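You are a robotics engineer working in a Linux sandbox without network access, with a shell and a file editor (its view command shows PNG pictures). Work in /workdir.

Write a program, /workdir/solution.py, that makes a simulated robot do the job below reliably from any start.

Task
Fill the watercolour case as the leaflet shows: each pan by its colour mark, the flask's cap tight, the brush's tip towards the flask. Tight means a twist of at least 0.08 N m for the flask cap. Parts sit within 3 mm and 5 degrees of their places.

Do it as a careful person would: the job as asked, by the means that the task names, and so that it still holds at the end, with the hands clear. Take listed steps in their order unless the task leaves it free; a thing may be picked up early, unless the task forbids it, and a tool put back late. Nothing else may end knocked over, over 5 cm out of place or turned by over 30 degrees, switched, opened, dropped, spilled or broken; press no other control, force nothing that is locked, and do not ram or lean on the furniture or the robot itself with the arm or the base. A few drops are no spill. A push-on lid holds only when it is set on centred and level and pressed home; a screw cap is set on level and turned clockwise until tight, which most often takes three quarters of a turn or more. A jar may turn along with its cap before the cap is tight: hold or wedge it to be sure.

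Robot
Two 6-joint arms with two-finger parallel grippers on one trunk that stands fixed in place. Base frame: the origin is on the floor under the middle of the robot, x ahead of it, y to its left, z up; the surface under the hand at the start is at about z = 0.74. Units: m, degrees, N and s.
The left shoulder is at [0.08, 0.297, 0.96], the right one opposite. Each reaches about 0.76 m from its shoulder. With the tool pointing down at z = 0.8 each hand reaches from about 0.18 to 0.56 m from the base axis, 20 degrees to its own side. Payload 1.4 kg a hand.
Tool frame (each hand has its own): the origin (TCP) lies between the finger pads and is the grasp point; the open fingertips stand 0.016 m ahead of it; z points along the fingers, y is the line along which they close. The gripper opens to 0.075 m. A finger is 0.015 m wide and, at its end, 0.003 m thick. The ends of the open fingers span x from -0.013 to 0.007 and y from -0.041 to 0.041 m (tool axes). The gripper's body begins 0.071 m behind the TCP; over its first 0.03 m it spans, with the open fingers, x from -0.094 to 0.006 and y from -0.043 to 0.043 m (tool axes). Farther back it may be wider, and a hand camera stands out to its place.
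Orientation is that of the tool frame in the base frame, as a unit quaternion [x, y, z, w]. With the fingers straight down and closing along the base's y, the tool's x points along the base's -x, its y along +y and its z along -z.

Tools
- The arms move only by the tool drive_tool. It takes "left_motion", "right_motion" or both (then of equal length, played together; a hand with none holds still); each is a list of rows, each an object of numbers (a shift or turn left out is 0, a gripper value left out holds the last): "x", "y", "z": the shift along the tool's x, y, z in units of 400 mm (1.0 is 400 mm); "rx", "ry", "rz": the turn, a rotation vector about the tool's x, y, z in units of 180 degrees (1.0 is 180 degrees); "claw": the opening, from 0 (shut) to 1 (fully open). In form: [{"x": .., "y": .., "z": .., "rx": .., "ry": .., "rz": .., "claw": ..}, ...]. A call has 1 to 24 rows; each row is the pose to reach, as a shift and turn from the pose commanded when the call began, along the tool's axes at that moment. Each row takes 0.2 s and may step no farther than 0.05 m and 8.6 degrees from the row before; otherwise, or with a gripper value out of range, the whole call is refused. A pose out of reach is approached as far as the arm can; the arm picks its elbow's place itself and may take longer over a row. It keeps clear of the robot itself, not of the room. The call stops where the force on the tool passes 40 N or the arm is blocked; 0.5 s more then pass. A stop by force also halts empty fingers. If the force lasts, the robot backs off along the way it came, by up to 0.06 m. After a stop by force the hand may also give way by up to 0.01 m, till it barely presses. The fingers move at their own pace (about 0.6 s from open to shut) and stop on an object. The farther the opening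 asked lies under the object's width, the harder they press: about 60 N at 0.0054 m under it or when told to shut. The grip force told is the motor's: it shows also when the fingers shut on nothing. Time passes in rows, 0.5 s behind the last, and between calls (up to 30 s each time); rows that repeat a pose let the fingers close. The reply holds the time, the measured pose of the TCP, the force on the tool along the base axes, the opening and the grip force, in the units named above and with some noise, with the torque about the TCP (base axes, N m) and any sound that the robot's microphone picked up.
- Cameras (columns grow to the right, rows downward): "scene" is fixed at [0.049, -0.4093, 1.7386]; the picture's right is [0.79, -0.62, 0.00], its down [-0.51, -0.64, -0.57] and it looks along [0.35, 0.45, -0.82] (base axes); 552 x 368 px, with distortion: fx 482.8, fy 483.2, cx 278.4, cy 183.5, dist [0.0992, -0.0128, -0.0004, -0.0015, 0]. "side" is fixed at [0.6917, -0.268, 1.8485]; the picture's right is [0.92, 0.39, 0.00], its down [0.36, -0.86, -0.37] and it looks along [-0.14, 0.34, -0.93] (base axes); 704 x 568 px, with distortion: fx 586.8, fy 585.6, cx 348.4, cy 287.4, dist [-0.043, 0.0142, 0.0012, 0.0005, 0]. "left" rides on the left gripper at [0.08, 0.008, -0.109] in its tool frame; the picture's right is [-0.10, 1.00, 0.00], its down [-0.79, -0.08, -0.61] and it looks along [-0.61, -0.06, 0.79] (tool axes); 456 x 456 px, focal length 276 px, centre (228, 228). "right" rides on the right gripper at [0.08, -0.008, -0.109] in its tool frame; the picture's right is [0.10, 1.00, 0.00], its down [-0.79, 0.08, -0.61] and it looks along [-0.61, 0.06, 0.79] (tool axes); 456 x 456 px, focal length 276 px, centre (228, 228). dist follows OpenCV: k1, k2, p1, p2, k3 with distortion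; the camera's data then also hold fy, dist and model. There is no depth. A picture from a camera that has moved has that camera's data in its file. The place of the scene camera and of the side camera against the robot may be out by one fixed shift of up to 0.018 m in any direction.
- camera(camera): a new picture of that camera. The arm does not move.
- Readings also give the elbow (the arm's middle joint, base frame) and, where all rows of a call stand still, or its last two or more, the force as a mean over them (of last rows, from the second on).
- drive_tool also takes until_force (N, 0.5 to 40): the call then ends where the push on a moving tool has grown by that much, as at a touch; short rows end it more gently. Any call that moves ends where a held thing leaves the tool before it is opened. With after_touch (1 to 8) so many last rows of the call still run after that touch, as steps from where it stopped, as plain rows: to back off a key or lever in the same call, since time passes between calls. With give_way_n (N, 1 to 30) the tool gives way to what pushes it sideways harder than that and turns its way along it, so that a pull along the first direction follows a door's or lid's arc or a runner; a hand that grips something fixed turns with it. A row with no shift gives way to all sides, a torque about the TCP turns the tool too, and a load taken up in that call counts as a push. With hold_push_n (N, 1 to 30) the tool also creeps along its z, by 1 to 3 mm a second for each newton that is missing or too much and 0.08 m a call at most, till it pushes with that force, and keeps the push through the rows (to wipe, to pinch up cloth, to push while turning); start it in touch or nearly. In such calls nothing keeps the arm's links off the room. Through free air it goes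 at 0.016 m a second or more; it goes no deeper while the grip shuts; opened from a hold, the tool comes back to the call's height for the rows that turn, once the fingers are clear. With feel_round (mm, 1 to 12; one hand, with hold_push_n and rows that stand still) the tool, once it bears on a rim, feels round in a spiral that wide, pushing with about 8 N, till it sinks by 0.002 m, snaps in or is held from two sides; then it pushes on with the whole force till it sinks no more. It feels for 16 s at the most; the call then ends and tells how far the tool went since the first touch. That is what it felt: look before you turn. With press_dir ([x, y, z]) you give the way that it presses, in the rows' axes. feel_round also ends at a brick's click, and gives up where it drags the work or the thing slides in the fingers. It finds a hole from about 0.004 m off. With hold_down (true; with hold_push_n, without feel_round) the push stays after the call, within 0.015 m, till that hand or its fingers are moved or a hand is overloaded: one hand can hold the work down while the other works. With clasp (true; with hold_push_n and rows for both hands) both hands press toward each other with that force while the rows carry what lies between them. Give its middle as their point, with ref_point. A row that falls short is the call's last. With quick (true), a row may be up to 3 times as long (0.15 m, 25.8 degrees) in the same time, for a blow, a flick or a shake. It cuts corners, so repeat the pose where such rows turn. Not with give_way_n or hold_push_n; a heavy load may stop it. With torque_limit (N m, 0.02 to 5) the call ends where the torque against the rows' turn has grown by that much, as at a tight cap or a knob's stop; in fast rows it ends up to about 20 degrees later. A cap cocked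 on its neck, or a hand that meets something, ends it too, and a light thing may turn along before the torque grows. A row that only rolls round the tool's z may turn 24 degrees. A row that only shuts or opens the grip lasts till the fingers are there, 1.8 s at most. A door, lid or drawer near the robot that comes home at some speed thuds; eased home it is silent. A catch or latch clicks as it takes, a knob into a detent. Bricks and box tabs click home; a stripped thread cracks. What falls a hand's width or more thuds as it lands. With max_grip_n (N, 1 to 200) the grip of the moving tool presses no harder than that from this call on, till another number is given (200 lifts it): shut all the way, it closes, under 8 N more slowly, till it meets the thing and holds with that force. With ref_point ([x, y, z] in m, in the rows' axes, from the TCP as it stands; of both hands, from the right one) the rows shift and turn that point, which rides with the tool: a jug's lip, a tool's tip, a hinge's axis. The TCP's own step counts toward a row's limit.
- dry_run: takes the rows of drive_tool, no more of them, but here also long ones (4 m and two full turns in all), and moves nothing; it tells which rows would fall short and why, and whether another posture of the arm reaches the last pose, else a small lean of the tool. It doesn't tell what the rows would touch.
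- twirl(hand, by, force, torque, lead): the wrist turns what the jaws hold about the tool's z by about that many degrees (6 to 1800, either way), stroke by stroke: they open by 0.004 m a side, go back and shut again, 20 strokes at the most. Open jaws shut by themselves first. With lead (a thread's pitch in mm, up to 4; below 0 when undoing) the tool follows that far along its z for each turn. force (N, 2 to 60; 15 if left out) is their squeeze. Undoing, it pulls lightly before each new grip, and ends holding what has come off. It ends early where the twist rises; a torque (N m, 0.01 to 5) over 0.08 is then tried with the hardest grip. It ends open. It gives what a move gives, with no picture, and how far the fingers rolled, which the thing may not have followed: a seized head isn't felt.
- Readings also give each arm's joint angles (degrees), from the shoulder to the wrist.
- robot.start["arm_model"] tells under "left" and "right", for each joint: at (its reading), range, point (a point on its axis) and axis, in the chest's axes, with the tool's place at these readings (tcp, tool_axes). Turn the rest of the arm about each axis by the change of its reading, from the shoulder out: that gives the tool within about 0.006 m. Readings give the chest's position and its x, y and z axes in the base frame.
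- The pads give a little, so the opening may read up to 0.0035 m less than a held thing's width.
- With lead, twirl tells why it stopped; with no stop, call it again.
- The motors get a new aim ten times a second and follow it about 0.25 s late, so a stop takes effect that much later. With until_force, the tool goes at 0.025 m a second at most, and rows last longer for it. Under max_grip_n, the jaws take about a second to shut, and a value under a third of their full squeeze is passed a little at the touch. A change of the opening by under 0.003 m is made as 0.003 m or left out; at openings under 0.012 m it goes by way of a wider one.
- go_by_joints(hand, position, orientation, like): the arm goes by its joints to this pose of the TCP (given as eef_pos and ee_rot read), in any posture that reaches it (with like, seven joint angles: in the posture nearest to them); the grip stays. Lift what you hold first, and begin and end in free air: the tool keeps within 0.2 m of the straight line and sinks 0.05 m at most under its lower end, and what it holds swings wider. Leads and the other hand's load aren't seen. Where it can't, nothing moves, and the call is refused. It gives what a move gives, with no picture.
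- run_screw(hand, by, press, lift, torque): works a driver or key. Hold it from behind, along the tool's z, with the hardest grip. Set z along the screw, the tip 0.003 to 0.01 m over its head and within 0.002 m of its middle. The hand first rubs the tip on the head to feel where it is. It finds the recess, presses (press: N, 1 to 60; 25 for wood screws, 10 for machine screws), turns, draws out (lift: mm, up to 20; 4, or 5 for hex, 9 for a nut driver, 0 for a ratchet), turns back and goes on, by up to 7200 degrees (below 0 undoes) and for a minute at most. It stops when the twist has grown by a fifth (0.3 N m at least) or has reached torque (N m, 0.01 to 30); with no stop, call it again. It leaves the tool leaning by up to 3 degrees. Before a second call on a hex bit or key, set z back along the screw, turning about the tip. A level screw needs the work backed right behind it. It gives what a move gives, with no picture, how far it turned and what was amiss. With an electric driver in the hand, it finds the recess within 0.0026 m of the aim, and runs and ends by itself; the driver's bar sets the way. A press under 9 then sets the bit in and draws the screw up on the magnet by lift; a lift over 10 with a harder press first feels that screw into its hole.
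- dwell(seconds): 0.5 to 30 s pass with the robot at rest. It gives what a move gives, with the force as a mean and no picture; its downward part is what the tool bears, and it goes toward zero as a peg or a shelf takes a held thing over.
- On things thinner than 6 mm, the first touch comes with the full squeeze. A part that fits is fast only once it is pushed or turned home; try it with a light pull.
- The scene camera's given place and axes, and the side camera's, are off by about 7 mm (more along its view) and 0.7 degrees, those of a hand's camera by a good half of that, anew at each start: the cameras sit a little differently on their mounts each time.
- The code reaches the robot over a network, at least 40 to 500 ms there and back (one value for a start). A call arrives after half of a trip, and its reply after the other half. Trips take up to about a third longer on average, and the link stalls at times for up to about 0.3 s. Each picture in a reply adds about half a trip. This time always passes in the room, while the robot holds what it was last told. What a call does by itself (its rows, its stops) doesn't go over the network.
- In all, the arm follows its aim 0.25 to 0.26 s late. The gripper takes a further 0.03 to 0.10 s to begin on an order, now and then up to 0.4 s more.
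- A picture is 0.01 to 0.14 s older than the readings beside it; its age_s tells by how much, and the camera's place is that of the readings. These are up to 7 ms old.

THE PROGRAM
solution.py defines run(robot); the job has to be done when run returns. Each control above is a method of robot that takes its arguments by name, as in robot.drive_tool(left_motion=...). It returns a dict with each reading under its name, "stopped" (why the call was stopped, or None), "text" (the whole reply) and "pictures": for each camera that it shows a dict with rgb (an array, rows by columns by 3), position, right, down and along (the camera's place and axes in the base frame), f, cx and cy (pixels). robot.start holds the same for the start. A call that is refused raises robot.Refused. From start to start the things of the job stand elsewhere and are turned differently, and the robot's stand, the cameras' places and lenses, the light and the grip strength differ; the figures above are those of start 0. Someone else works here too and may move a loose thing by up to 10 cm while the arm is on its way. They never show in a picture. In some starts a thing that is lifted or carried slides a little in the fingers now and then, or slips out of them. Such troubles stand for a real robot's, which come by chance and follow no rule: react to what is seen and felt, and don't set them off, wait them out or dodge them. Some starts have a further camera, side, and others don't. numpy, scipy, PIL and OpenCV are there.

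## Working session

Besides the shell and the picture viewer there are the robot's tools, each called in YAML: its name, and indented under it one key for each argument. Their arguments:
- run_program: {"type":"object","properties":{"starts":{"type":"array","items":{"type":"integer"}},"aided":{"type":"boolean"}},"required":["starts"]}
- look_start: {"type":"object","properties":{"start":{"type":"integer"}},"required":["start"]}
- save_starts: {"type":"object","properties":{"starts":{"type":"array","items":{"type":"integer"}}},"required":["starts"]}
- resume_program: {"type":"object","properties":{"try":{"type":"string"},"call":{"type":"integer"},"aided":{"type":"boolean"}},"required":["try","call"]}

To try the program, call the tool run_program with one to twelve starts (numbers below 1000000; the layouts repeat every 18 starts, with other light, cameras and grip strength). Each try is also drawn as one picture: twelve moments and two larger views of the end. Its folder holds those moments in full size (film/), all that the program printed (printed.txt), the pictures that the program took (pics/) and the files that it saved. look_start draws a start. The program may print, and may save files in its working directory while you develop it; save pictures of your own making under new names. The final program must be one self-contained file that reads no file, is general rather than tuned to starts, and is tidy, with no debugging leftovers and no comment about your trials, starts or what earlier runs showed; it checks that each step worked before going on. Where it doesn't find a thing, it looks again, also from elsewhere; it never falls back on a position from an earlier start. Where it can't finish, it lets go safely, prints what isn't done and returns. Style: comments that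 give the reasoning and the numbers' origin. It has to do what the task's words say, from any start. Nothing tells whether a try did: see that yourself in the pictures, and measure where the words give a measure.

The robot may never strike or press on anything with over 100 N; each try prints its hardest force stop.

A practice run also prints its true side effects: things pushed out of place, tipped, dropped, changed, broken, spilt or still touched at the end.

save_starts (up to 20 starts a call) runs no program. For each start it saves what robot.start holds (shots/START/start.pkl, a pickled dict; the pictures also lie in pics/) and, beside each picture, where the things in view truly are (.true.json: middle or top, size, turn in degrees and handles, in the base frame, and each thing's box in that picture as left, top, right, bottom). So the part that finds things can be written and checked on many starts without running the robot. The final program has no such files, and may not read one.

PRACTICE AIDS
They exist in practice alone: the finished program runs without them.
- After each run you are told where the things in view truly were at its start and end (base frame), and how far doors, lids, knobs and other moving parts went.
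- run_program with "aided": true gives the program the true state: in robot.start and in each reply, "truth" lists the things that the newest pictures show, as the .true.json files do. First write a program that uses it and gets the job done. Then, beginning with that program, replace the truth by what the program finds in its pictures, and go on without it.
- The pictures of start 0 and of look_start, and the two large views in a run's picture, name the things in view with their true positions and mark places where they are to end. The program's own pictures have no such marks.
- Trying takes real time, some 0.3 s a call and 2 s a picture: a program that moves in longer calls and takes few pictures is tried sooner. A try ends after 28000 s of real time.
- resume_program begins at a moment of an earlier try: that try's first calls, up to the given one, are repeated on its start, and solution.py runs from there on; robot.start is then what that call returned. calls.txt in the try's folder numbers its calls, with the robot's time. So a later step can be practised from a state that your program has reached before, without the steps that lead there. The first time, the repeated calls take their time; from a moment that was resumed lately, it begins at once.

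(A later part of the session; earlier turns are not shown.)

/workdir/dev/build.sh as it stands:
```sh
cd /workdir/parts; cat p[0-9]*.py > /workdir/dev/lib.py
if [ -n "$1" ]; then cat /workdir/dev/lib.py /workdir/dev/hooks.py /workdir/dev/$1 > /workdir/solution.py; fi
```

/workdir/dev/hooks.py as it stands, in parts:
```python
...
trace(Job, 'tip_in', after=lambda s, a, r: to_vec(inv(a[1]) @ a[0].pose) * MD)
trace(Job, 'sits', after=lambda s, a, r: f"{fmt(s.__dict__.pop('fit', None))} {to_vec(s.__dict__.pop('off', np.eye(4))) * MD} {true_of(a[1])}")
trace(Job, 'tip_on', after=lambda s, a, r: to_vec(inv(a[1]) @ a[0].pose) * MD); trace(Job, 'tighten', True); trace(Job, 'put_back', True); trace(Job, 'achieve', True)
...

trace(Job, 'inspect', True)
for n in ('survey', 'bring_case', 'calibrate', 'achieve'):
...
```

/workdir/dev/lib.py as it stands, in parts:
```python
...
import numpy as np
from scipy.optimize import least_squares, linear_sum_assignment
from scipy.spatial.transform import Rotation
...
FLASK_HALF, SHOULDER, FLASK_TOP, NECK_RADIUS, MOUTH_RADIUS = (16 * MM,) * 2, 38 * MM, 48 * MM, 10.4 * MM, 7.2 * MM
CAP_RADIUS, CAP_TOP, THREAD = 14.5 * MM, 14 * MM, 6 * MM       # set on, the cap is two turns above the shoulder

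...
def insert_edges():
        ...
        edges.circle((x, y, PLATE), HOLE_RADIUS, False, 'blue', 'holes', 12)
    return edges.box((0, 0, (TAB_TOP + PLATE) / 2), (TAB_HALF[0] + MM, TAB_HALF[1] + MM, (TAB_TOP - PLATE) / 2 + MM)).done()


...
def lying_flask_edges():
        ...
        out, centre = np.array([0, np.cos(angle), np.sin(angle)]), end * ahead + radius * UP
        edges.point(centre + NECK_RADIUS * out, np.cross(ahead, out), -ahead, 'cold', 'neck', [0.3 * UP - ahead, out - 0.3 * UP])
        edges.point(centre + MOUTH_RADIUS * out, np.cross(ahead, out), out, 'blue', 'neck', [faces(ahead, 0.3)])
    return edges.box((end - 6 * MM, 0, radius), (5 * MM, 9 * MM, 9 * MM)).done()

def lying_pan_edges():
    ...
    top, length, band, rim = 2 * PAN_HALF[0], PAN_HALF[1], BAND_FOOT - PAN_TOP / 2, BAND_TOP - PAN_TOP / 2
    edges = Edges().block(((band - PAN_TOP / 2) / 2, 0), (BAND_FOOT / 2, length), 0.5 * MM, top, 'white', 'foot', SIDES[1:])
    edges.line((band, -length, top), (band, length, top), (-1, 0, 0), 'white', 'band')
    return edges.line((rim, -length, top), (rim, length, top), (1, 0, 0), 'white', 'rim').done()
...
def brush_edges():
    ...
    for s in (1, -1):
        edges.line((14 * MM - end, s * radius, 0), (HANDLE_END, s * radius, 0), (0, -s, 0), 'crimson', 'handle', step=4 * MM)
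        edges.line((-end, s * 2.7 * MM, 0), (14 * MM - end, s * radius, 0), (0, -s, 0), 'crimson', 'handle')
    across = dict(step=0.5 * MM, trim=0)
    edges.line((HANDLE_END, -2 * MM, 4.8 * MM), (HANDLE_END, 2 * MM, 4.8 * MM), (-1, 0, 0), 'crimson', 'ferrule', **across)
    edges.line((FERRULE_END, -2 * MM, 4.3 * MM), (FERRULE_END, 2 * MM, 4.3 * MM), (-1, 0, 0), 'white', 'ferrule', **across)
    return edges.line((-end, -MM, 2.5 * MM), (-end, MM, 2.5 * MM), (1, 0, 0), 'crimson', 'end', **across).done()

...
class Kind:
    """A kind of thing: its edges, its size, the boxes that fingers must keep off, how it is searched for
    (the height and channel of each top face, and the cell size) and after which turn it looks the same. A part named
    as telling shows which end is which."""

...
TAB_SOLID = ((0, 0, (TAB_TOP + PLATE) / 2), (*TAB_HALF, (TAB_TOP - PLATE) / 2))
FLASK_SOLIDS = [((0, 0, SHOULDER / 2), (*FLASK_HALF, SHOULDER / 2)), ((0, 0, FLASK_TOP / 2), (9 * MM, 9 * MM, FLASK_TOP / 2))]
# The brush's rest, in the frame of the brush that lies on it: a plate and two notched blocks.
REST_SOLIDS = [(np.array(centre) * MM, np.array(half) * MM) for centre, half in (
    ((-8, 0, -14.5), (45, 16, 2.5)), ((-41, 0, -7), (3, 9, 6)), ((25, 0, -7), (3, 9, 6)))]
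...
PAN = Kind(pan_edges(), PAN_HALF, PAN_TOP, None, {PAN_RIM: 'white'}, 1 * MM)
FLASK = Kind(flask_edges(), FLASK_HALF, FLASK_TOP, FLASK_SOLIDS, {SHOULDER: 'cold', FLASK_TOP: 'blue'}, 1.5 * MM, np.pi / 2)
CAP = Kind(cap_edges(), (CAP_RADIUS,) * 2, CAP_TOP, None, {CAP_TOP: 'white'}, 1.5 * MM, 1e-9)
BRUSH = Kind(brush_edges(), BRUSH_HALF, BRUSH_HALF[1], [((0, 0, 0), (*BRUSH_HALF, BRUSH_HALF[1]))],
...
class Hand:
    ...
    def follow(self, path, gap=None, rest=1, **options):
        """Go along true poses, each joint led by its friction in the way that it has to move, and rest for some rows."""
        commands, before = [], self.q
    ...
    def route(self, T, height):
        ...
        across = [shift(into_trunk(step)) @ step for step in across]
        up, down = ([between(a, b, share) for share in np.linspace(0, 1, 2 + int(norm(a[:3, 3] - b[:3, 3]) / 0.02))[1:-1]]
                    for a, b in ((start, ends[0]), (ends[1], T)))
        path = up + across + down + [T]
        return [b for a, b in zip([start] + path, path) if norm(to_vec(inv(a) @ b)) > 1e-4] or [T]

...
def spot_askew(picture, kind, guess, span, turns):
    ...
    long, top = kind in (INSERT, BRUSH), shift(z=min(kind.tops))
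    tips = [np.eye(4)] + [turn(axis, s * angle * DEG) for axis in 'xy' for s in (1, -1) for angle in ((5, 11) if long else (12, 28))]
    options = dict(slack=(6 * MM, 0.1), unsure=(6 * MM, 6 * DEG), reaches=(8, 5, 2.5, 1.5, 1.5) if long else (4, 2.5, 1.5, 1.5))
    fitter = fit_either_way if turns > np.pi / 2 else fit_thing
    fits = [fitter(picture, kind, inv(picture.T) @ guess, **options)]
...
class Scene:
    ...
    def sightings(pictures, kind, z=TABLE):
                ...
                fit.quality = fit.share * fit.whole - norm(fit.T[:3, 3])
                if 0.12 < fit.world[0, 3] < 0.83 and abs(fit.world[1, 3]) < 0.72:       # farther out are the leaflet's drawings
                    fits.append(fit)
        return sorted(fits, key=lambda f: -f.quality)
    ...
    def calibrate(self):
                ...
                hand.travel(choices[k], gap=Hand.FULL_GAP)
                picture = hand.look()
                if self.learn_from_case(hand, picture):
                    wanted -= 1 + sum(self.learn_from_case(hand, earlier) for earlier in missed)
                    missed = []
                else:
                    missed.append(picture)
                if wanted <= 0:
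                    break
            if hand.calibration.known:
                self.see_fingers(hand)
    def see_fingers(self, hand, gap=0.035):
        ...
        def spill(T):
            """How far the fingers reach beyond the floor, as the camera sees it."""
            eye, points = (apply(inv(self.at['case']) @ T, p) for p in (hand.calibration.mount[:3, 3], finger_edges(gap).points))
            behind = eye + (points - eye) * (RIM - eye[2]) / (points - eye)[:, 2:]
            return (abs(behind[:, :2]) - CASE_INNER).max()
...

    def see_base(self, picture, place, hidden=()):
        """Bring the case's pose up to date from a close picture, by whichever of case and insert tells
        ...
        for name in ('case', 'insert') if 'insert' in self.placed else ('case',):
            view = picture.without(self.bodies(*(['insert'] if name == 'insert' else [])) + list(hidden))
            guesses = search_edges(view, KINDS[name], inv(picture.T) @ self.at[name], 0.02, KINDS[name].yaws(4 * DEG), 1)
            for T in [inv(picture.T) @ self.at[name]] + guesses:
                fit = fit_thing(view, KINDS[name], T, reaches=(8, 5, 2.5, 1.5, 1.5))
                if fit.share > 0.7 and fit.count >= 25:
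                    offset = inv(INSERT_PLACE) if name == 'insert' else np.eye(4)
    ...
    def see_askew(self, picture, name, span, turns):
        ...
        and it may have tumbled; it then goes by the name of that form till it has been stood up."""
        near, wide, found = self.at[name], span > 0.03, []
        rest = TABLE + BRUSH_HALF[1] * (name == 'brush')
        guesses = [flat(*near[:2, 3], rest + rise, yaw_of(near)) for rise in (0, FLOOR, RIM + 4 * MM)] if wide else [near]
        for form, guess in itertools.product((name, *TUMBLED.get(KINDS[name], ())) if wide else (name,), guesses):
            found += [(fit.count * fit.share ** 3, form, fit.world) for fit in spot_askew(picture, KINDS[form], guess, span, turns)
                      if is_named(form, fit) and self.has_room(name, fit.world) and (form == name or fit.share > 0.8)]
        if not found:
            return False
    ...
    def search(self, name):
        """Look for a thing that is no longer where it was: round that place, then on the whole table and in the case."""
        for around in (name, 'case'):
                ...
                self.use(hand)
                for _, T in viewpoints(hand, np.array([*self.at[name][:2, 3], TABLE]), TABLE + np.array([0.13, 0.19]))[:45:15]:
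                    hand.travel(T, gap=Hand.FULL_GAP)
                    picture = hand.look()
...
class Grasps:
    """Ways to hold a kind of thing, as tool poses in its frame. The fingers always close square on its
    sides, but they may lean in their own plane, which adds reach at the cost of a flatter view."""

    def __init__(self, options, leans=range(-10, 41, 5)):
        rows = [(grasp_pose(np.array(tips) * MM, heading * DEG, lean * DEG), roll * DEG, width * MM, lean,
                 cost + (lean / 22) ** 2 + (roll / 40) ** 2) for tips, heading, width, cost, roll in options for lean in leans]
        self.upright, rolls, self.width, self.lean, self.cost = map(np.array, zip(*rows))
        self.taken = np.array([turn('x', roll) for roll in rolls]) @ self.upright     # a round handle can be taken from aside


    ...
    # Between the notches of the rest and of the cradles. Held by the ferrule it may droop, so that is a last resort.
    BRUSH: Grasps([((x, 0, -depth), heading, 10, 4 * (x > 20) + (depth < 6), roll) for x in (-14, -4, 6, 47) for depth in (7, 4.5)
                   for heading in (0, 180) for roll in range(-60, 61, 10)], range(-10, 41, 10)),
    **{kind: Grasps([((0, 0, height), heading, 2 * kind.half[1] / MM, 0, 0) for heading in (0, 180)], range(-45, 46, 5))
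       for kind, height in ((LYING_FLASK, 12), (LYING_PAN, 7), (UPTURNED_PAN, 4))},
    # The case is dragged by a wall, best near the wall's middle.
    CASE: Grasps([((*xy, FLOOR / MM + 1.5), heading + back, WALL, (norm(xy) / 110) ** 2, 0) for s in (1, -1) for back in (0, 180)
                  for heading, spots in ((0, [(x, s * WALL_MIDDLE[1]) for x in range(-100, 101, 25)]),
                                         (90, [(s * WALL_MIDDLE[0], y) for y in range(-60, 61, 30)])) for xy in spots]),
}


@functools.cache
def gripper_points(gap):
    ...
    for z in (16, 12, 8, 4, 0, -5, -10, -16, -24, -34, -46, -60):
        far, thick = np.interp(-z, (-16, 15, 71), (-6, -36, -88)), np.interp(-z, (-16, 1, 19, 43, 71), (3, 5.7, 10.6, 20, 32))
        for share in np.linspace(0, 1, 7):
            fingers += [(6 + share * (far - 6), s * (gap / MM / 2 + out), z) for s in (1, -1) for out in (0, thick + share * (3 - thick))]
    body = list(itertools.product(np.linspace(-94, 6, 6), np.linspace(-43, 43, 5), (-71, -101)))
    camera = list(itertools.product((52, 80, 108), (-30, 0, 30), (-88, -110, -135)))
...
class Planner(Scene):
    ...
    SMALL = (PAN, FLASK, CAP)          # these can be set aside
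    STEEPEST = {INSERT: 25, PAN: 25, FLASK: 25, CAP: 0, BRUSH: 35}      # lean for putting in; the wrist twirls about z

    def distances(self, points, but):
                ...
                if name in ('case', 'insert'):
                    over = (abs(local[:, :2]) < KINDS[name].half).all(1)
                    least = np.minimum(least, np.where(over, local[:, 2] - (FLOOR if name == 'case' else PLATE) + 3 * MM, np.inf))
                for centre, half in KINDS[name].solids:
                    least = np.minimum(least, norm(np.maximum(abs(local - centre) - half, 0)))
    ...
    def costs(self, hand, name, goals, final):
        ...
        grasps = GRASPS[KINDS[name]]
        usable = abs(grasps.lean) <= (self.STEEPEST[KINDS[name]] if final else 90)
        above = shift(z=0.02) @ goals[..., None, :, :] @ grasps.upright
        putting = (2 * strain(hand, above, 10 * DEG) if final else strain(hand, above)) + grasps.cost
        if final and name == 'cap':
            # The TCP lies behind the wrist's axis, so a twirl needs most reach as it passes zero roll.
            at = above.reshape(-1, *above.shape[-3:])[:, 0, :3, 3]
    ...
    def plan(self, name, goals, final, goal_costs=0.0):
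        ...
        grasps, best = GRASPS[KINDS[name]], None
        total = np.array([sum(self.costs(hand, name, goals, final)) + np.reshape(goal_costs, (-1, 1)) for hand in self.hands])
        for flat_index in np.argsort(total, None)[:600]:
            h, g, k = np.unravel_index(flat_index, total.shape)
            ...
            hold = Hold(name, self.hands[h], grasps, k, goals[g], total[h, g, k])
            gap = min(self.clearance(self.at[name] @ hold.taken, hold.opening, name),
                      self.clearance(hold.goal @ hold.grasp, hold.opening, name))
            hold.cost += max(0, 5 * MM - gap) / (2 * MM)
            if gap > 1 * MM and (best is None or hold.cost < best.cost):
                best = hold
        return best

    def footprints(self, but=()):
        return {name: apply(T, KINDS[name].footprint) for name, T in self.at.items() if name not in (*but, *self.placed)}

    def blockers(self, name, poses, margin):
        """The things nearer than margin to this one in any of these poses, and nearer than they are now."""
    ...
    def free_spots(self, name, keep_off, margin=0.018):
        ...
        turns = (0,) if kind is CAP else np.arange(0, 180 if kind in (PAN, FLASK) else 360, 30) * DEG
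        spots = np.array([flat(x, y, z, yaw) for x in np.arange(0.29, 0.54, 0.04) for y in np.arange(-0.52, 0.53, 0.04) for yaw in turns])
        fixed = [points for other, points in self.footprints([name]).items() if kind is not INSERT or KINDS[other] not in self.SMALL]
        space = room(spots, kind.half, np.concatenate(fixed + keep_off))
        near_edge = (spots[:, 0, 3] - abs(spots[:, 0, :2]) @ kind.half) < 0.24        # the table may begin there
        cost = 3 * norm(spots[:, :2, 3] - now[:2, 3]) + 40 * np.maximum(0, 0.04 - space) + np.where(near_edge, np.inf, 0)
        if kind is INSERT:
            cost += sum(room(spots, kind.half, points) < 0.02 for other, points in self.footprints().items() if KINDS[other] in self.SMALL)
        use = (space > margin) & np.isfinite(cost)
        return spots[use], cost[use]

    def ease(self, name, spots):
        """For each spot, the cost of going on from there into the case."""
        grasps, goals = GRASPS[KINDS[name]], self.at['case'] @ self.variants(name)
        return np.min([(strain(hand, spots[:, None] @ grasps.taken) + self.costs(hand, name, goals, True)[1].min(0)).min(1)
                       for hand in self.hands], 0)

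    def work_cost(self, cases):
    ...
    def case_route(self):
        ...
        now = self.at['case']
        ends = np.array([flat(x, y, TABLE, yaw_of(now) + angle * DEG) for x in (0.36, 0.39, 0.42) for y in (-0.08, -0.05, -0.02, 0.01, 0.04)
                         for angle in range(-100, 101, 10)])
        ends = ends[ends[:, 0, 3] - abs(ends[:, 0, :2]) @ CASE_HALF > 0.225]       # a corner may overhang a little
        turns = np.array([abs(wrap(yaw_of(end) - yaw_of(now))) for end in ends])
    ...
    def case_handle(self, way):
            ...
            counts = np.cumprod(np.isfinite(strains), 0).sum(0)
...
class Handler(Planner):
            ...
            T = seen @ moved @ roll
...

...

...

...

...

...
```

```bash
cd /workdir/dev; rm -rf parts_pre_tidy; cp -r ../parts parts_pre_tidy; cat > e1.py <<'E'
from ed import *
sub('p1_geom.py',"from scipy.optimize import least_squares, linear_sum_assignment","from scipy.optimize import linear_sum_assignment")
sub('p2_vision.py',
"""    information = information[:6, :6] - np.outer(information[6, :6], information[6, :6]) / (information + stiffness)[6, 6]
""","""    shared = information[6, :6]          # what the bloom could explain as well
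    information = information[:6, :6] - np.outer(shared, shared) / (information + stiffness)[6, 6]
""",
"""    pixels_per_cell = norm(grid[0, 1] - grid[0, 0]) * picture.focal[0] / np.median(grid[seen > 0, 2] if seen.any() else 1)
    view = sample(cv2.GaussianBlur(picture.channel(channel), (0, 0), max(0.3, 0.4 * pixels_per_cell)), picture.project(grid))
    view = cv2.GaussianBlur(view, (0, 0), 0.7)
""","""    distance = np.median(grid[seen > 0, 2] if seen.any() else 1)
    pixels_per_cell = norm(grid[0, 1] - grid[0, 0]) * picture.focal[0] / distance
    smooth = cv2.GaussianBlur(picture.channel(channel), (0, 0), max(0.3, 0.4 * pixels_per_cell))
    view = cv2.GaussianBlur(sample(smooth, picture.project(grid)), (0, 0), 0.7)
""",
"""        spectra = slope_spectra(picture, channel, apply(T, np.stack(np.broadcast_arrays(ticks, ticks[:, None], top), -1)), size)
""","""        grid = np.stack(np.broadcast_arrays(ticks, ticks[:, None], top), -1)
        spectra = slope_spectra(picture, channel, apply(T, grid), size)
""",
"corner = (*middle, 0) + (out + aside) * (*np.subtract(half, 0.25 * MM), 0)          # a little rounded","corner = (*middle, 0) + (out + aside) * (*np.subtract(half, 0.25 * MM), 0)     # a little rounded")
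sub('p3_models.py',
"CAP_RADIUS, CAP_TOP, THREAD = 14.5 * MM, 14 * MM, 6 * MM       # set on, the cap is two turns above the shoulder","CAP_RADIUS, CAP_TOP = 14.5 * MM, 14 * MM",
"""    return edges.box((0, 0, (TAB_TOP + PLATE) / 2), (TAB_HALF[0] + MM, TAB_HALF[1] + MM, (TAB_TOP - PLATE) / 2 + MM)).done()
""","""    return edges.box((0, 0, (TAB_TOP + PLATE) / 2), np.add((*TAB_HALF, (TAB_TOP - PLATE) / 2), MM)).done()
""",
"""        edges.point(centre + NECK_RADIUS * out, np.cross(ahead, out), -ahead, 'cold', 'neck', [0.3 * UP - ahead, out - 0.3 * UP])
        edges.point(centre + MOUTH_RADIUS * out, np.cross(ahead, out), out, 'blue', 'neck', [faces(ahead, 0.3)])
""","""        along = np.cross(ahead, out)
        edges.point(centre + NECK_RADIUS * out, along, -ahead, 'cold', 'neck', [0.3 * UP - ahead, out - 0.3 * UP])
        edges.point(centre + MOUTH_RADIUS * out, along, out, 'blue', 'neck', [faces(ahead, 0.3)])
""",
"""    edges = Edges().block(((band - PAN_TOP / 2) / 2, 0), (BAND_FOOT / 2, length), 0.5 * MM, top, 'white', 'foot', SIDES[1:])
""","""    middle = (band - PAN_TOP / 2) / 2, 0
    edges = Edges().block(middle, (BAND_FOOT / 2, length), 0.5 * MM, top, 'white', 'foot', SIDES[1:])
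""",
"""        edges.line((14 * MM - end, s * radius, 0), (HANDLE_END, s * radius, 0), (0, -s, 0), 'crimson', 'handle', step=4 * MM)
        edges.line((-end, s * 2.7 * MM, 0), (14 * MM - end, s * radius, 0), (0, -s, 0), 'crimson', 'handle')
    across = dict(step=0.5 * MM, trim=0)
    edges.line((HANDLE_END, -2 * MM, 4.8 * MM), (HANDLE_END, 2 * MM, 4.8 * MM), (-1, 0, 0), 'crimson', 'ferrule', **across)
    edges.line((FERRULE_END, -2 * MM, 4.3 * MM), (FERRULE_END, 2 * MM, 4.3 * MM), (-1, 0, 0), 'white', 'ferrule', **across)
""","""        taper = 14 * MM - end, s * radius, 0
        edges.line(taper, (HANDLE_END, s * radius, 0), (0, -s, 0), 'crimson', 'handle', step=4 * MM)
        edges.line((-end, s * 2.7 * MM, 0), taper, (0, -s, 0), 'crimson', 'handle')
    across = dict(step=0.5 * MM, trim=0)
    for x, z, channel in ((HANDLE_END, 4.8 * MM, 'crimson'), (FERRULE_END, 4.3 * MM, 'white')):
        edges.line((x, -2 * MM, z), (x, 2 * MM, z), (-1, 0, 0), channel, 'ferrule', **across)
""",
"""FLASK_SOLIDS = [((0, 0, SHOULDER / 2), (*FLASK_HALF, SHOULDER / 2)), ((0, 0, FLASK_TOP / 2), (9 * MM, 9 * MM, FLASK_TOP / 2))]
""","""FLASK_SOLIDS = [((0, 0, SHOULDER / 2), (*FLASK_HALF, SHOULDER / 2)),
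                ((0, 0, FLASK_TOP / 2), (9 * MM, 9 * MM, FLASK_TOP / 2))]
""",
"""{SHOULDER: 'cold', FLASK_TOP: 'blue'}, 1.5 * MM, np.pi / 2)""","""{SHOULDER: 'cold', FLASK_TOP: 'blue'},
             1.5 * MM, np.pi / 2)""",
"""    (the height and channel of each top face, and the cell size) and after which turn it looks the same. A part named
    as telling shows which end is which.""","""    (the height and channel of each top face, and the cell size) and after which turn it looks the same.
    A part named as telling shows which end is which.""")
sub('p4_hand.py',
"""Go along true poses, each joint led by its friction in the way that it has to move, and rest for some rows.""","""Go along true poses, each joint led by its friction in the way that it moves, and rest for some rows.""",
"""        up, down = ([between(a, b, share) for share in np.linspace(0, 1, 2 + int(norm(a[:3, 3] - b[:3, 3]) / 0.02))[1:-1]]
                    for a, b in ((start, ends[0]), (ends[1], T)))
        path = up + across + down + [T]
""","""
        def upright(a, b):
            shares = np.linspace(0, 1, 2 + int(norm(a[:3, 3] - b[:3, 3]) / 0.02))
            return [between(a, b, share) for share in shares[1:-1]]

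        path = upright(start, ends[0]) + across + upright(ends[1], T) + [T]
""")
sub('p5_find.py',
"""    tips = [np.eye(4)] + [turn(axis, s * angle * DEG) for axis in 'xy' for s in (1, -1) for angle in ((5, 11) if long else (12, 28))]
    options = dict(slack=(6 * MM, 0.1), unsure=(6 * MM, 6 * DEG), reaches=(8, 5, 2.5, 1.5, 1.5) if long else (4, 2.5, 1.5, 1.5))
""","""    angles, reaches = ((5, 11), (8, 5, 2.5, 1.5, 1.5)) if long else ((12, 28), (4, 2.5, 1.5, 1.5))
    tips = [np.eye(4)] + [turn(axis, s * angle * DEG) for axis in 'xy' for s in (1, -1) for angle in angles]
    options = dict(slack=(6 * MM, 0.1), unsure=(6 * MM, 6 * DEG), reaches=reaches)
""",
"""                if 0.12 < fit.world[0, 3] < 0.83 and abs(fit.world[1, 3]) < 0.72:       # farther out are the leaflet's drawings
""","""                if 0.12 < fit.world[0, 3] < 0.83 and abs(fit.world[1, 3]) < 0.72:      # beyond is only the leaflet
""",
"""            eye, points = (apply(inv(self.at['case']) @ T, p) for p in (hand.calibration.mount[:3, 3], finger_edges(gap).points))
""","""            tool = inv(self.at['case']) @ T
            eye, points = apply(tool, hand.calibration.mount[:3, 3]), apply(tool, finger_edges(gap).points)
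""",
"def see_base(self, picture, place, hidden=()):","def see_base(self, picture, place):",
"""            view = picture.without(self.bodies(*(['insert'] if name == 'insert' else [])) + list(hidden))
            guesses = search_edges(view, KINDS[name], inv(picture.T) @ self.at[name], 0.02, KINDS[name].yaws(4 * DEG), 1)
            for T in [inv(picture.T) @ self.at[name]] + guesses:
                fit = fit_thing(view, KINDS[name], T, reaches=(8, 5, 2.5, 1.5, 1.5))
""","""            kind, view, guess = KINDS[name], picture.without(self.bodies(name)), inv(picture.T) @ self.at[name]
            for T in [guess] + search_edges(view, kind, guess, 0.02, kind.yaws(4 * DEG), 1):
                fit = fit_thing(view, kind, T, reaches=(8, 5, 2.5, 1.5, 1.5))
""",
"""        guesses = [flat(*near[:2, 3], rest + rise, yaw_of(near)) for rise in (0, FLOOR, RIM + 4 * MM)] if wide else [near]
        for form, guess in itertools.product((name, *TUMBLED.get(KINDS[name], ())) if wide else (name,), guesses):
            found += [(fit.count * fit.share ** 3, form, fit.world) for fit in spot_askew(picture, KINDS[form], guess, span, turns)
                      if is_named(form, fit) and self.has_room(name, fit.world) and (form == name or fit.share > 0.8)]
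""","""        forms, guesses = [name], [near]
        if span > 0.03:
            forms += TUMBLED.get(KINDS[name], ())
            guesses = [flat(*near[:2, 3], rest + rise, yaw_of(near)) for rise in (0, FLOOR, RIM + 4 * MM)]
        for form, guess in itertools.product(forms, guesses):
            for fit in spot_askew(picture, KINDS[form], guess, span, turns):
                if is_named(form, fit) and self.has_room(name, fit.world) and (form == name or fit.share > 0.8):
                    found.append((fit.count * fit.share ** 3, form, fit.world))
""",
"near, wide, found = self.at[name], span > 0.03, []","near, found = self.at[name], []",
"Look for a thing that is no longer where it was: round that place, then on the whole table and in the case.","Look for a thing that has left its place: round that place, then on the whole table and in the case.",
"""                for _, T in viewpoints(hand, np.array([*self.at[name][:2, 3], TABLE]), TABLE + np.array([0.13, 0.19]))[:45:15]:
""","""                target = np.array([*self.at[name][:2, 3], TABLE])
                for _, T in viewpoints(hand, target, TABLE + np.array([0.13, 0.19]))[:45:15]:
""")
sub('p6_plan.py',
"""                 cost + (lean / 22) ** 2 + (roll / 40) ** 2) for tips, heading, width, cost, roll in options for lean in leans]
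""","""                 cost + (lean / 22) ** 2 + (roll / 40) ** 2)
                for tips, heading, width, cost, roll in options for lean in leans]
""",
"""        self.taken = np.array([turn('x', roll) for roll in rolls]) @ self.upright     # a round handle can be taken from aside
""","""        self.taken = np.array([turn('x', roll) for roll in rolls]) @ self.upright     # a round handle, from aside
""",
"""    sides, but they may lean in their own plane, which adds reach at the cost of a flatter view.\"\"\"
""","""    sides, but they may lean in their own plane, which adds reach at the cost of a flatter view.
    An option gives the fingertips' place (mm), the heading, the width, a cost and a roll about the thing's x.\"\"\"
""",
"""    BRUSH: Grasps([((x, 0, -depth), heading, 10, 4 * (x > 20) + (depth < 6), roll) for x in (-14, -4, 6, 47) for depth in (7, 4.5)
                   for heading in (0, 180) for roll in range(-60, 61, 10)], range(-10, 41, 10)),
    **{kind: Grasps([((0, 0, height), heading, 2 * kind.half[1] / MM, 0, 0) for heading in (0, 180)], range(-45, 46, 5))
       for kind, height in ((LYING_FLASK, 12), (LYING_PAN, 7), (UPTURNED_PAN, 4))},
""","""    BRUSH: Grasps([((x, 0, -depth), heading, 10, 4 * (x > 20) + (depth < 6), roll) for x in (-14, -4, 6, 47)
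                   for depth in (7, 4.5) for heading in (0, 180) for roll in range(-60, 61, 10)], range(-10, 41, 10)),
    # What has tumbled is held on the axis about which it is to be stood up.
    **{kind: Grasps([((0, 0, z), heading, 2 * kind.half[1] / MM, 0, 0) for heading in (0, 180)], range(-45, 46, 5))
       for kind, z in ((LYING_FLASK, 12), (LYING_PAN, 7), (UPTURNED_PAN, 4))},
""",
"""    CASE: Grasps([((*xy, FLOOR / MM + 1.5), heading + back, WALL, (norm(xy) / 110) ** 2, 0) for s in (1, -1) for back in (0, 180)
                  for heading, spots in ((0, [(x, s * WALL_MIDDLE[1]) for x in range(-100, 101, 25)]),
                                         (90, [(s * WALL_MIDDLE[0], y) for y in range(-60, 61, 30)])) for xy in spots]),
""","""    CASE: Grasps([((*xy, FLOOR / MM + 1.5), heading + back, WALL, (norm(xy) / 110) ** 2, 0)
                  for s in (1, -1) for back in (0, 180)
                  for heading, spots in ((0, [(x, s * WALL_MIDDLE[1]) for x in range(-100, 101, 25)]),
                                         (90, [(s * WALL_MIDDLE[0], y) for y in range(-60, 61, 30)]))
                  for xy in spots]),
""",
"""        far, thick = np.interp(-z, (-16, 15, 71), (-6, -36, -88)), np.interp(-z, (-16, 1, 19, 43, 71), (3, 5.7, 10.6, 20, 32))
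        for share in np.linspace(0, 1, 7):
            fingers += [(6 + share * (far - 6), s * (gap / MM / 2 + out), z) for s in (1, -1) for out in (0, thick + share * (3 - thick))]
""","""        far = np.interp(-z, (-16, 15, 71), (-6, -36, -88))
        thick = np.interp(-z, (-16, 1, 19, 43, 71), (3, 5.7, 10.6, 20, 32))
        for share in np.linspace(0, 1, 7):
            fingers += [(6 + share * (far - 6), s * (gap / MM / 2 + out), z)
                        for s in (1, -1) for out in (0, thick + share * (3 - thick))]
""",
"      # lean for putting in; the wrist twirls about z","      # lean for putting in; the cap is turned upright",
"""                    over = (abs(local[:, :2]) < KINDS[name].half).all(1)
                    least = np.minimum(least, np.where(over, local[:, 2] - (FLOOR if name == 'case' else PLATE) + 3 * MM, np.inf))
""","""                    over, ground = (abs(local[:, :2]) < KINDS[name].half).all(1), FLOOR if name == 'case' else PLATE
                    least = np.minimum(least, np.where(over, local[:, 2] - ground + 3 * MM, np.inf))
""",
"so a twirl needs most reach as it passes zero roll.","so a turn needs most reach as it passes zero roll.",
"""        total = np.array([sum(self.costs(hand, name, goals, final)) + np.reshape(goal_costs, (-1, 1)) for hand in self.hands])
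""","""        total = np.array([sum(self.costs(hand, name, goals, final)) for hand in self.hands])
        total += np.reshape(goal_costs, (-1, 1))
""",
"""        return {name: apply(T, KINDS[name].footprint) for name, T in self.at.items() if name not in (*but, *self.placed)}
""","""        return {name: apply(T, KINDS[name].footprint) for name, T in self.at.items()
                if name not in (*but, *self.placed)}
""",
"""        spots = np.array([flat(x, y, z, yaw) for x in np.arange(0.29, 0.54, 0.04) for y in np.arange(-0.52, 0.53, 0.04) for yaw in turns])
        fixed = [points for other, points in self.footprints([name]).items() if kind is not INSERT or KINDS[other] not in self.SMALL]
        space = room(spots, kind.half, np.concatenate(fixed + keep_off))
        near_edge = (spots[:, 0, 3] - abs(spots[:, 0, :2]) @ kind.half) < 0.24        # the table may begin there
        cost = 3 * norm(spots[:, :2, 3] - now[:2, 3]) + 40 * np.maximum(0, 0.04 - space) + np.where(near_edge, np.inf, 0)
        if kind is INSERT:
            cost += sum(room(spots, kind.half, points) < 0.02 for other, points in self.footprints().items() if KINDS[other] in self.SMALL)
        use = (space > margin) & np.isfinite(cost)
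        return spots[use], cost[use]
""","""        spots = np.array([flat(x, y, z, yaw) for x in np.arange(0.29, 0.54, 0.04)
                          for y in np.arange(-0.52, 0.53, 0.04) for yaw in turns])
        fixed, cost = list(keep_off), 3 * norm(spots[:, :2, 3] - now[:2, 3])
        for other, points in self.footprints([name]).items():
            if kind is INSERT and KINDS[other] in self.SMALL:          # these can make way
                cost += room(spots, kind.half, points) < 0.02
            else:
                fixed.append(points)
        space = room(spots, kind.half, np.concatenate(fixed))
        use = (space > margin) & (spots[:, 0, 3] - abs(spots[:, 0, :2]) @ kind.half >= 0.24)     # the table's near edge
        return spots[use], (cost + 40 * np.maximum(0, 0.04 - space))[use]
""",
"""        return np.min([(strain(hand, spots[:, None] @ grasps.taken) + self.costs(hand, name, goals, True)[1].min(0)).min(1)
                       for hand in self.hands], 0)
""","""        return np.min([strain(hand, spots[:, None] @ grasps.taken) + self.costs(hand, name, goals, True)[1].min(0)
                       for hand in self.hands], (0, 2))
""",
"""        ends = np.array([flat(x, y, TABLE, yaw_of(now) + angle * DEG) for x in (0.36, 0.39, 0.42) for y in (-0.08, -0.05, -0.02, 0.01, 0.04)
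                         for angle in range(-100, 101, 10)])
""","""        ends = np.array([flat(x, y, TABLE, yaw_of(now) + angle * DEG) for x in (0.36, 0.39, 0.42)
                         for y in (-0.08, -0.05, -0.02, 0.01, 0.04) for angle in range(-100, 101, 10)])
""",
"""            options += [(grasps.cost[k] + 0.5 * strains[:count, k].mean() + 0.5 * strains[0, k] - 8 * count / len(way), hand, k, count)
                        for k, count in enumerate(counts) if count > 1]
""","""            options += [(grasps.cost[k] + (strains[:count, k].mean() + strains[0, k]) / 2 - 8 * count / len(way),
                         hand, k, count) for k, count in enumerate(counts) if count > 1]
""",
# functional changes
"""        usable = abs(grasps.lean) <= (self.STEEPEST[KINDS[name]] if final else 90)
        above = shift(z=0.02) @ goals[..., None, :, :] @ grasps.upright
""","""        above = shift(z=0.02) @ goals[..., None, :, :] @ grasps.upright
        steepest = self.STEEPEST[KINDS[name]] if final else 45          # beyond that the hand's body meets the table
        usable = -above[..., 2, 2] > np.cos((steepest + 1) * DEG)
""",
"roll * DEG, width * MM, lean,\n","roll * DEG, width * MM,\n","self.upright, rolls, self.width, self.lean, self.cost","self.upright, rolls, self.width, self.cost",
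"""            gap = min(self.clearance(self.at[name] @ hold.taken, hold.opening, name),
                      self.clearance(hold.goal @ hold.grasp, hold.opening, name))
            hold.cost += max(0, 5 * MM - gap) / (2 * MM)
            if gap > 1 * MM and (best is None or hold.cost < best.cost):
                best = hold
""","""            taking, putting = (self.clearance(T, hold.opening, name)
                               for T in (self.at[name] @ hold.taken, hold.goal @ hold.grasp))
            hold.cost += max(0, 5 * MM - min(taking, putting)) / (2 * MM)
            # To free a thing that lies wedged, the fingers may brush its neighbours.
            if taking > (1 if final else -1) * MM and putting > 1 * MM and (best is None or hold.cost < best.cost):
                best = hold
""")
sub('p7_job.py',
"""            sigma = np.r_[np.interp(across[:2], (0, 1), (doubt[0], 0.3)) * MM, doubt[1] * MM, np.interp(across, (0, 1), (0.4, doubt[2])) * DEG]
""","""            sigma = np.r_[np.interp(across[:2], (0, 1), (doubt[0], 0.3)) * MM, doubt[1] * MM,
                          np.interp(across, (0, 1), (0.4, doubt[2])) * DEG]
""",
"""            best = still = fit_edges(picture, hold.kind.edges, seen @ roll, np.repeat((0.05 * MM, 0.05 * DEG), 3), (1.5,))
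""","""            fixed = np.repeat((0.05 * MM, 0.05 * DEG), 3)
            best = still = fit_edges(picture, hold.kind.edges, seen @ roll, fixed, (1.5,))
""",
"        self.fit = best\n","",
"""        tops = [at[2, 3] + max(centre[2] + half[2] for centre, half in KINDS[name].solids) for name, at in self.at.items()
""","""        tops = [at[2, 3] + max(centre[2] + half[2] for centre, half in KINDS[name].solids)
                for name, at in self.at.items()
""",
"self.free_spots(name, list(keep_off))","self.free_spots(name, keep_off)",
"""        return all([self.set_aside(other, swept) for other in self.blockers(name, poses, 0.02) if KINDS[other] in self.SMALL])
""","""        for other in self.blockers(name, poses, 0.02):
            if KINDS[other] in self.SMALL:
                self.set_aside(other, swept)
""",
"""            ways = [(abs(angle) / 40, slide(now, shift(*apply(turn('z', inward + angle * DEG), (length / np.cos(angle * DEG), 0, 0))) @ now))
                    for angle in range(-40, 41, 10)]
""","""            ways = [(abs(angle) / 40, slide(now, shift(*turn('z', inward + angle * DEG)[:3, 0] * length
                                                       / np.cos(angle * DEG)) @ now)) for angle in range(-40, 41, 10)]
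""",
"""                T = shift(*tips) @ turn('z', hand.azimuth(tips)) @ turn('y', -lean * DEG) @ tool_pose((0, 0, 0), swing * DEG)
""","""                T = flat(*tips, hand.azimuth(tips)) @ turn('y', -lean * DEG) @ tool_pose((0, 0, 0), swing * DEG)
""",
"""                cost = strain(hand, T) + strain(hand, shift(*pull) @ T) + (lean / 30) ** 2 + 4 * (1 - unit(arm) @ unit(pull))
                options.append((cost, T))
""","""                cost = strain(hand, T) + strain(hand, shift(*pull) @ T) + (lean / 30) ** 2
                options.append((cost + 4 * (1 - unit(arm) @ unit(pull)), T))
""",
"if not (self.see(hand.look(), 'insert', 0.025, 12 * DEG)):","if not self.see(hand.look(), 'insert', 0.025, 12 * DEG):")
sub('p8_steps.py',
"""        return self.holds(hold) and hold.pose[2, 3] - goal[2, 3] < (4 * MM if hold.kind is PAN and not attempt else 5.3 * MM)
""","""        limit = 4 * MM if hold.kind is PAN and not attempt else 5.3 * MM
        return self.holds(hold) and hold.pose[2, 3] - goal[2, 3] < limit
""",
"""                hand.follow([shift(radius * np.cos(angle), radius * np.sin(angle), entry - 7 * MM) @ T for radius, angle in
                             zip(np.linspace(1 + ring, 2 + ring, 12) * 1.2 * MM, np.arange(12) * 30 * DEG + attempt * 2)])
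""","""                spiral = zip(np.linspace(1 + ring, 2 + ring, 12) * 1.2 * MM, np.arange(12) * 30 * DEG + attempt * 2)
                hand.follow([shift(r * np.cos(angle), r * np.sin(angle), entry - 7 * MM) @ T for r, angle in spiral])
""",
"""            gap = min(self.clearance(T @ hold.grasp, hold.width, hold.name) for T in (held(-3.5 * MM, 2.5 * MM, 1), held(0, 3 * MM, 1)))
""","""            gap = min(self.clearance(T @ hold.grasp, hold.width, hold.name)
                      for T in (held(-3.5 * MM, 2.5 * MM, 1), held(0, 3 * MM, 1)))
""",
"""        self.feel_along(hand, ways[attempt % len(ways)])
        return self.is_down(hold, goal, attempt)

    def feel_along(self, hand, tools):
        \"\"\"From free air above the first of these poses, slowly through the others.\"\"\"
        hand.move(shift(z=8 * MM) @ tools[0], tools[0], speed=0.04)
        self.settle(hand, tools[0])
        hand.move(*tools[1:], speed=0.02)
""","""        first, *rest = ways[attempt % len(ways)]
        hand.move(shift(z=8 * MM) @ first, first, speed=0.04)
        self.settle(hand, first)
        hand.move(*rest, speed=0.02)
        return self.is_down(hold, goal, attempt)
""",
"""            return neck @ from_vec(np.r_[(side * out * across + up * UP) * MM, side * tilt * DEG * np.cross(UP, across)]) @ hold.grasp
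""","""            \"\"\"The tool with the cap out to that side of the neck and up from it (mm), and tilted (degrees).\"\"\"
            change = np.r_[(side * out * across + up * UP) * MM, side * tilt * DEG * np.cross(UP, across)]
            return neck @ from_vec(change) @ hold.grasp
""",
"""            hand.move(held(side, -draw, 0.7, 18), held(side, -draw, -2, 10), held(side, -draw, -4), held(side, 0, -7), speed=0.02)
""","""            hand.move(held(side, -draw, 0.7, 18), held(side, -draw, -2, 10), held(side, -draw, -4), held(side, 0, -7),
                      speed=0.02)
""",
"""            say('   hook', side, draw, (hold.pose[2, 3] - neck[2, 3]) / MM, (neck[2, 3] - goal[2, 3]) / MM)
""","",
"""        say('   stroke', free, idle, hand.twist, hand.gap, to_vec(inv(stroke[-1]) @ hand.pose) * MD)
""","","""            say('   nudge', hand.twist, hand.gap)
""","","""            say(__import__('traceback').format_exc())
""","",
"""        hand.drive([hand.command], 0, max_grip_n=35)          # the pads then slip at about 0.4 N m, which spares the thread
""","""        hand.drive([hand.command], 0, max_grip_n=35)          # the pads slip at about 0.4 N m and spare the thread
""",
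"""True if it held fast. The twist is read less what the empty
        wrist's friction shows, and is taken to 0.2 N m, well over the 0.08 asked for.""","""True if it held fast, None if the grip missed it. The twist
        is read less what the empty wrist's friction shows, and is taken to 0.2 N m, well over the 0.08 asked for.""",
"""        strokes = [(hand, np.array([grasp_pose(tips, hand.azimuth(tips) + (first - angle) * DEG, 0) for angle in range(-5, span + 1, 5)]))
""","""        strokes = [(hand, np.array([grasp_pose(tips, hand.azimuth(tips) + (first - angle) * DEG, 0)
                                    for angle in range(-5, span + 1, 5)]))
""",
"""        fit = self.fit = fit_edges(view, edges, T, sigma, (4, 2, 1.5, 1.5))
        self.off = inv(T) @ fit.T
        if kind is BRUSH and not (agrees(fit, 'ferrule') or agrees(fit, 'end')):          # nothing else fixes it lengthwise
            return False
        return (fit.share > 0.82 and fit.whole > 0.4 and norm((inv(T) @ fit.T)[:3, 3]) < (1.7 if kind is CAP else 2.3) * MM
                and looks_right(view, kind, fit) and is_named(name, fit))
""","""        fit = fit_edges(view, edges, T, sigma, (4, 2, 1.5, 1.5))
        if kind is BRUSH and not (agrees(fit, 'ferrule') or agrees(fit, 'end')):      # nothing else fixes it lengthwise
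            return False
        near = norm((inv(T) @ fit.T)[:3, 3]) < (1.7 if kind is CAP else 2.3) * MM          # the task allows 3 mm
        return fit.share > 0.82 and fit.whole > 0.4 and near and looks_right(view, kind, fit) and is_named(name, fit)
""",
"""        views = [T for _, T in viewpoints(hand, self.at[name][:3, 3], self.at[name][2, 3] + np.array([0.08, 0.11]), row=150)]
""","""        target = self.at[name][:3, 3]
        views = [T for _, T in viewpoints(hand, target, target[2] + np.array([0.08, 0.11]), row=150)]
""",
"""                if not (self.set_aside(name, for_grasp=True) or name == 'insert' and self.pull_insert() or self.bring_case()):
""","""                if not (self.set_aside(name, for_grasp=True) or name == 'insert' and self.pull_insert()
                        or self.bring_case()):
""")
sub('/workdir/dev/hooks.py',"""after=lambda s, a, r: f"{fmt(s.__dict__.pop('fit', None))} {to_vec(s.__dict__.pop('off', np.eye(4))) * MD} {true_of(a[1])}")""",
"""after=lambda s, a, r: f"{fmt(LAST['fit'][0])} {to_vec(LAST['fit'][1]) * MD} {true_of(a[1])}")
_fit_edges = fit_edges
def fit_edges(picture, edges, T, *a, **k):
    f = _fit_edges(picture, edges, T, *a, **k); LAST['fit'] = f, inv(T) @ f.T
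    return f
trace(Job, 'twist', after=lambda s, a, r: f'{a[0].twist} {a[0].gap}')
def print(*a):
    import builtins, traceback
    if 'broke' in a[0]: say(traceback.format_exc())
    builtins.print(*a)""")
E
python3 e1.py; sh build.sh; cd ..; awk 'length>120 {print FILENAME":"FNR": "$0}' parts/*.py; grep -n "say(\|MD\b\|\.lean\b" dev/lib.py
```

```text
(no output)
```

```bash
cd /workdir/dev; cat > t49.py <<'E'
from off import *
import re
done=set()
for run in sorted(glob.glob('/workdir/runs/0[34]*'),reverse=True):
    st=int(run.split('start')[1])
    if st in done or not glob.glob(run+'/log.pkl'): continue
    k=re.search(r'sits p(\d+) insert = True',open(run+'/dev.txt').read())
    if not k or 'CHECKPOINT survey' not in open(run+'/dev.txt').read() and 'CHECKPOINT calibrate' not in open(run+'/dev.txt').read(): continue
    done.add(st); ps,_=load(run.split('/')[-1],True); p=ps[int(k[1])]
    f=fit_thing(p,INSERT,inv(p.T)@p.at['case']@INSERT_PLACE)
    cols=[p.colour(apply(f.T,patch((x,np.sign(y)*MARK_Y,PLATE),0.6*np.array(MARK_HALF)))) for x,y in POCKETS]
    D=np.array([np.zeros(8) if c is None else paint_distances(c) for c in cols])
    a=linear_sum_assignment(D)[1]
    second=min(D[i,j]+D[j,i]-D[i,i]-D[j,j] for i in range(8) for j in range(i) if cols[i] is not None or cols[j] is not None)
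    print(st,st%18,round(f.share,2),sum(c is None for c in cols),a,np.diag(D).max().round(1),round(second,1))
E
python3 t49.py
```

```text
136 10 0.99 0 [0 1 2 3 4 5 6 7] 1.0 4.8
134 8 0.99 0 [0 1 2 3 4 5 6 7] 1.3 3.6
132 6 0.99 0 [0 1 2 3 4 5 6 7] 1.9 2.0
131 5 0.99 0 [0 1 2 3 4 5 6 7] 1.5 2.8
135 9 0.99 0 [0 1 2 3 4 5 6 7] 1.5 3.3
129 3 0.99 1 [0 1 2 3 4 5 6 7] 1.7 1.1
128 2 0.99 0 [0 1 2 3 4 5 6 7] 1.7 2.7
126 0 0.99 0 [0 1 2 3 4 5 6 7] 1.5 3.3
125 17 0.99 2 [0 1 2 3 4 5 6 7] 1.1 3.2
124 16 0.99 0 [0 1 2 3 4 5 6 7] 1.9 3.3
127 1 0.99 1 [0 1 2 3 4 5 6 7] 1.3 3.1
123 15 0.99 0 [0 1 2 3 4 5 6 7] 1.8 2.7
122 14 0.99 0 [0 1 2 3 4 5 6 7] 1.2 4.3
121 13 0.99 0 [0 1 2 3 4 5 6 7] 1.5 2.6
120 12 1.0 0 [0 1 2 3 4 5 6 7] 1.7 2.9
119 11 0.98 0 [0 1 2 3 4 5 6 7] 1.5 3.0
118 10 0.99 0 [0 1 2 3 4 5 6 7] 1.3 3.5
117 9 0.99 0 [0 1 2 3 4 5 6 7] 1.4 4.7
116 8 0.99 0 [0 1 2 3 4 5 6 7] 0.9 5.6
115 7 0.99 0 [0 1 2 3 4 5 6 7] 2.4 1.3
114 6 0.99 0 [0 1 2 3 4 5 6 7] 1.9 2.1
113 5 0.99 0 [0 1 2 3 4 5 6 7] 1.4 3.1
112 4 0.99 0 [0 1 2 3 4 5 6 7] 2.1 3.3
111 3 0.99 0 [0 1 2 3 4 5 6 7] 1.4 3.7
110 2 0.99 0 [0 1 2 3 4 5 6 7] 1.5 4.8
103 13 0.98 0 [0 1 2 3 4 5 6 7] 1.6 2.8
102 12 0.99 0 [0 1 2 3 4 5 6 7] 1.6 3.0
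```

```bash
cd /workdir/dev; cat > ../parts/p0_head.py <<'E'
"""Fill the watercolour case: insert, eight pans by their colour marks, flask, cap screwed tight, brush.

The parts have about 0.5 mm of play and the arms' readings are off by several millimetres and degrees, so:
  1. The hand cameras scan the table. Things are found by fitting models of their edges to the pictures.
  2. Views of the case, which stands level on the table, give each arm's joint offsets and camera mount.
  3. The case is dragged to where both arms reach into it with their fingers about upright.
  4. Each part is looked at, taken, measured in the fingers against the case, and felt into its place.
  5. A picture has to show it there. What has slipped, tumbled or been moved is looked for and taken again.

Lengths are in metres and angles in radians, unless MM or DEG stands beside them.
"""
E
cat > e1.py <<'E'
from ed import *
sub('p8_steps.py',"""            if self.sits(hand.look(), name):
                self.placed.add(name)
                self.fallen.discard(name)
                self.set_case(self.at['case'])
                return True
""","""            picture = hand.look()
            if self.sits(picture, name):
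                self.placed.add(name)
                self.fallen.discard(name)
                self.set_case(self.at['case'])
                if name == 'insert' and not self.placed & PAINTS.keys():
                    self.read_marks(picture)
                return True
""","""    def put_in(self, hold):""","""    def read_marks(self, picture):
        \"\"\"Give each pan the pocket beside its colour mark. Where marks are hidden, the leaflet's order decides.\"\"\"
        unlike = -0.5 * np.eye(len(PAINTS))
        for row, (x, y) in zip(unlike, POCKETS):
            mark = patch((x, np.sign(y) * MARK_Y, PLATE), 0.4 * np.array(MARK_HALF))
            colour = picture.colour(apply(inv(picture.T) @ self.at['insert'], mark))
            if colour is not None:
                row += paint_distances(colour)
        for name, pocket in zip(PAINTS, linear_sum_assignment(unlike.T)[1]):
            self.places[name] = INSERT_PLACE @ shift(*POCKETS[pocket])

    def put_in(self, hold):""")
sub('/workdir/dev/hooks.py',"trace(Job, 'inspect', True)","trace(Job, 'inspect', True); trace(Job, 'read_marks', after=lambda s, a, r: all(np.allclose(s.places[n], INSERT_PLACE @ shift(*xy)) for n, xy in zip(PAINTS, POCKETS)))")
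E
python3 e1.py; cat >> build.sh <<'E'
if [ "$1" = "final" ]; then cp /workdir/dev/lib.py /workdir/solution.py; fi
E
sed -i 's/if \[ -n "$1" \]; then/if [ -n "$1" ] \&\& [ "$1" != final ]; then/' build.sh; sh build.sh final; cd ..; python3 - <<'E'
import ast,re
src=open('solution.py').read(); t=ast.parse(src)
names=[n.name for n in ast.walk(t) if isinstance(n,(ast.FunctionDef,ast.ClassDef))]+[n.id for n in ast.walk(t) if isinstance(n,ast.Name) and isinstance(n.ctx,ast.Store)]+[n.attr for n in ast.walk(t) if isinstance(n,ast.Attribute) and isinstance(n.ctx,ast.Store)]
print([n for n in set(names) if len(re.findall(r'\b'+n+r'\b',src))<2])
for f in ast.walk(t):
    if isinstance(f,ast.FunctionDef):
        st={n.id for n in ast.walk(f) if isinstance(n,ast.Name) and isinstance(n.ctx,ast.Store)}|{a.arg for a in f.args.args}; ld={n.id for n in ast.walk(f) if isinstance(n,ast.Name) and isinstance(n.ctx,ast.Load)}
        if st-ld-{'_'}: print(f.name,st-ld-{'_'})
print(len(src.split('\n')), re.findall(r'\n{4,}.*',src))
E
python3 -c "import solution"
```

```text
['run']
settle {'self'}
twist {'self'}
read_marks {'row'}
2168 []
```

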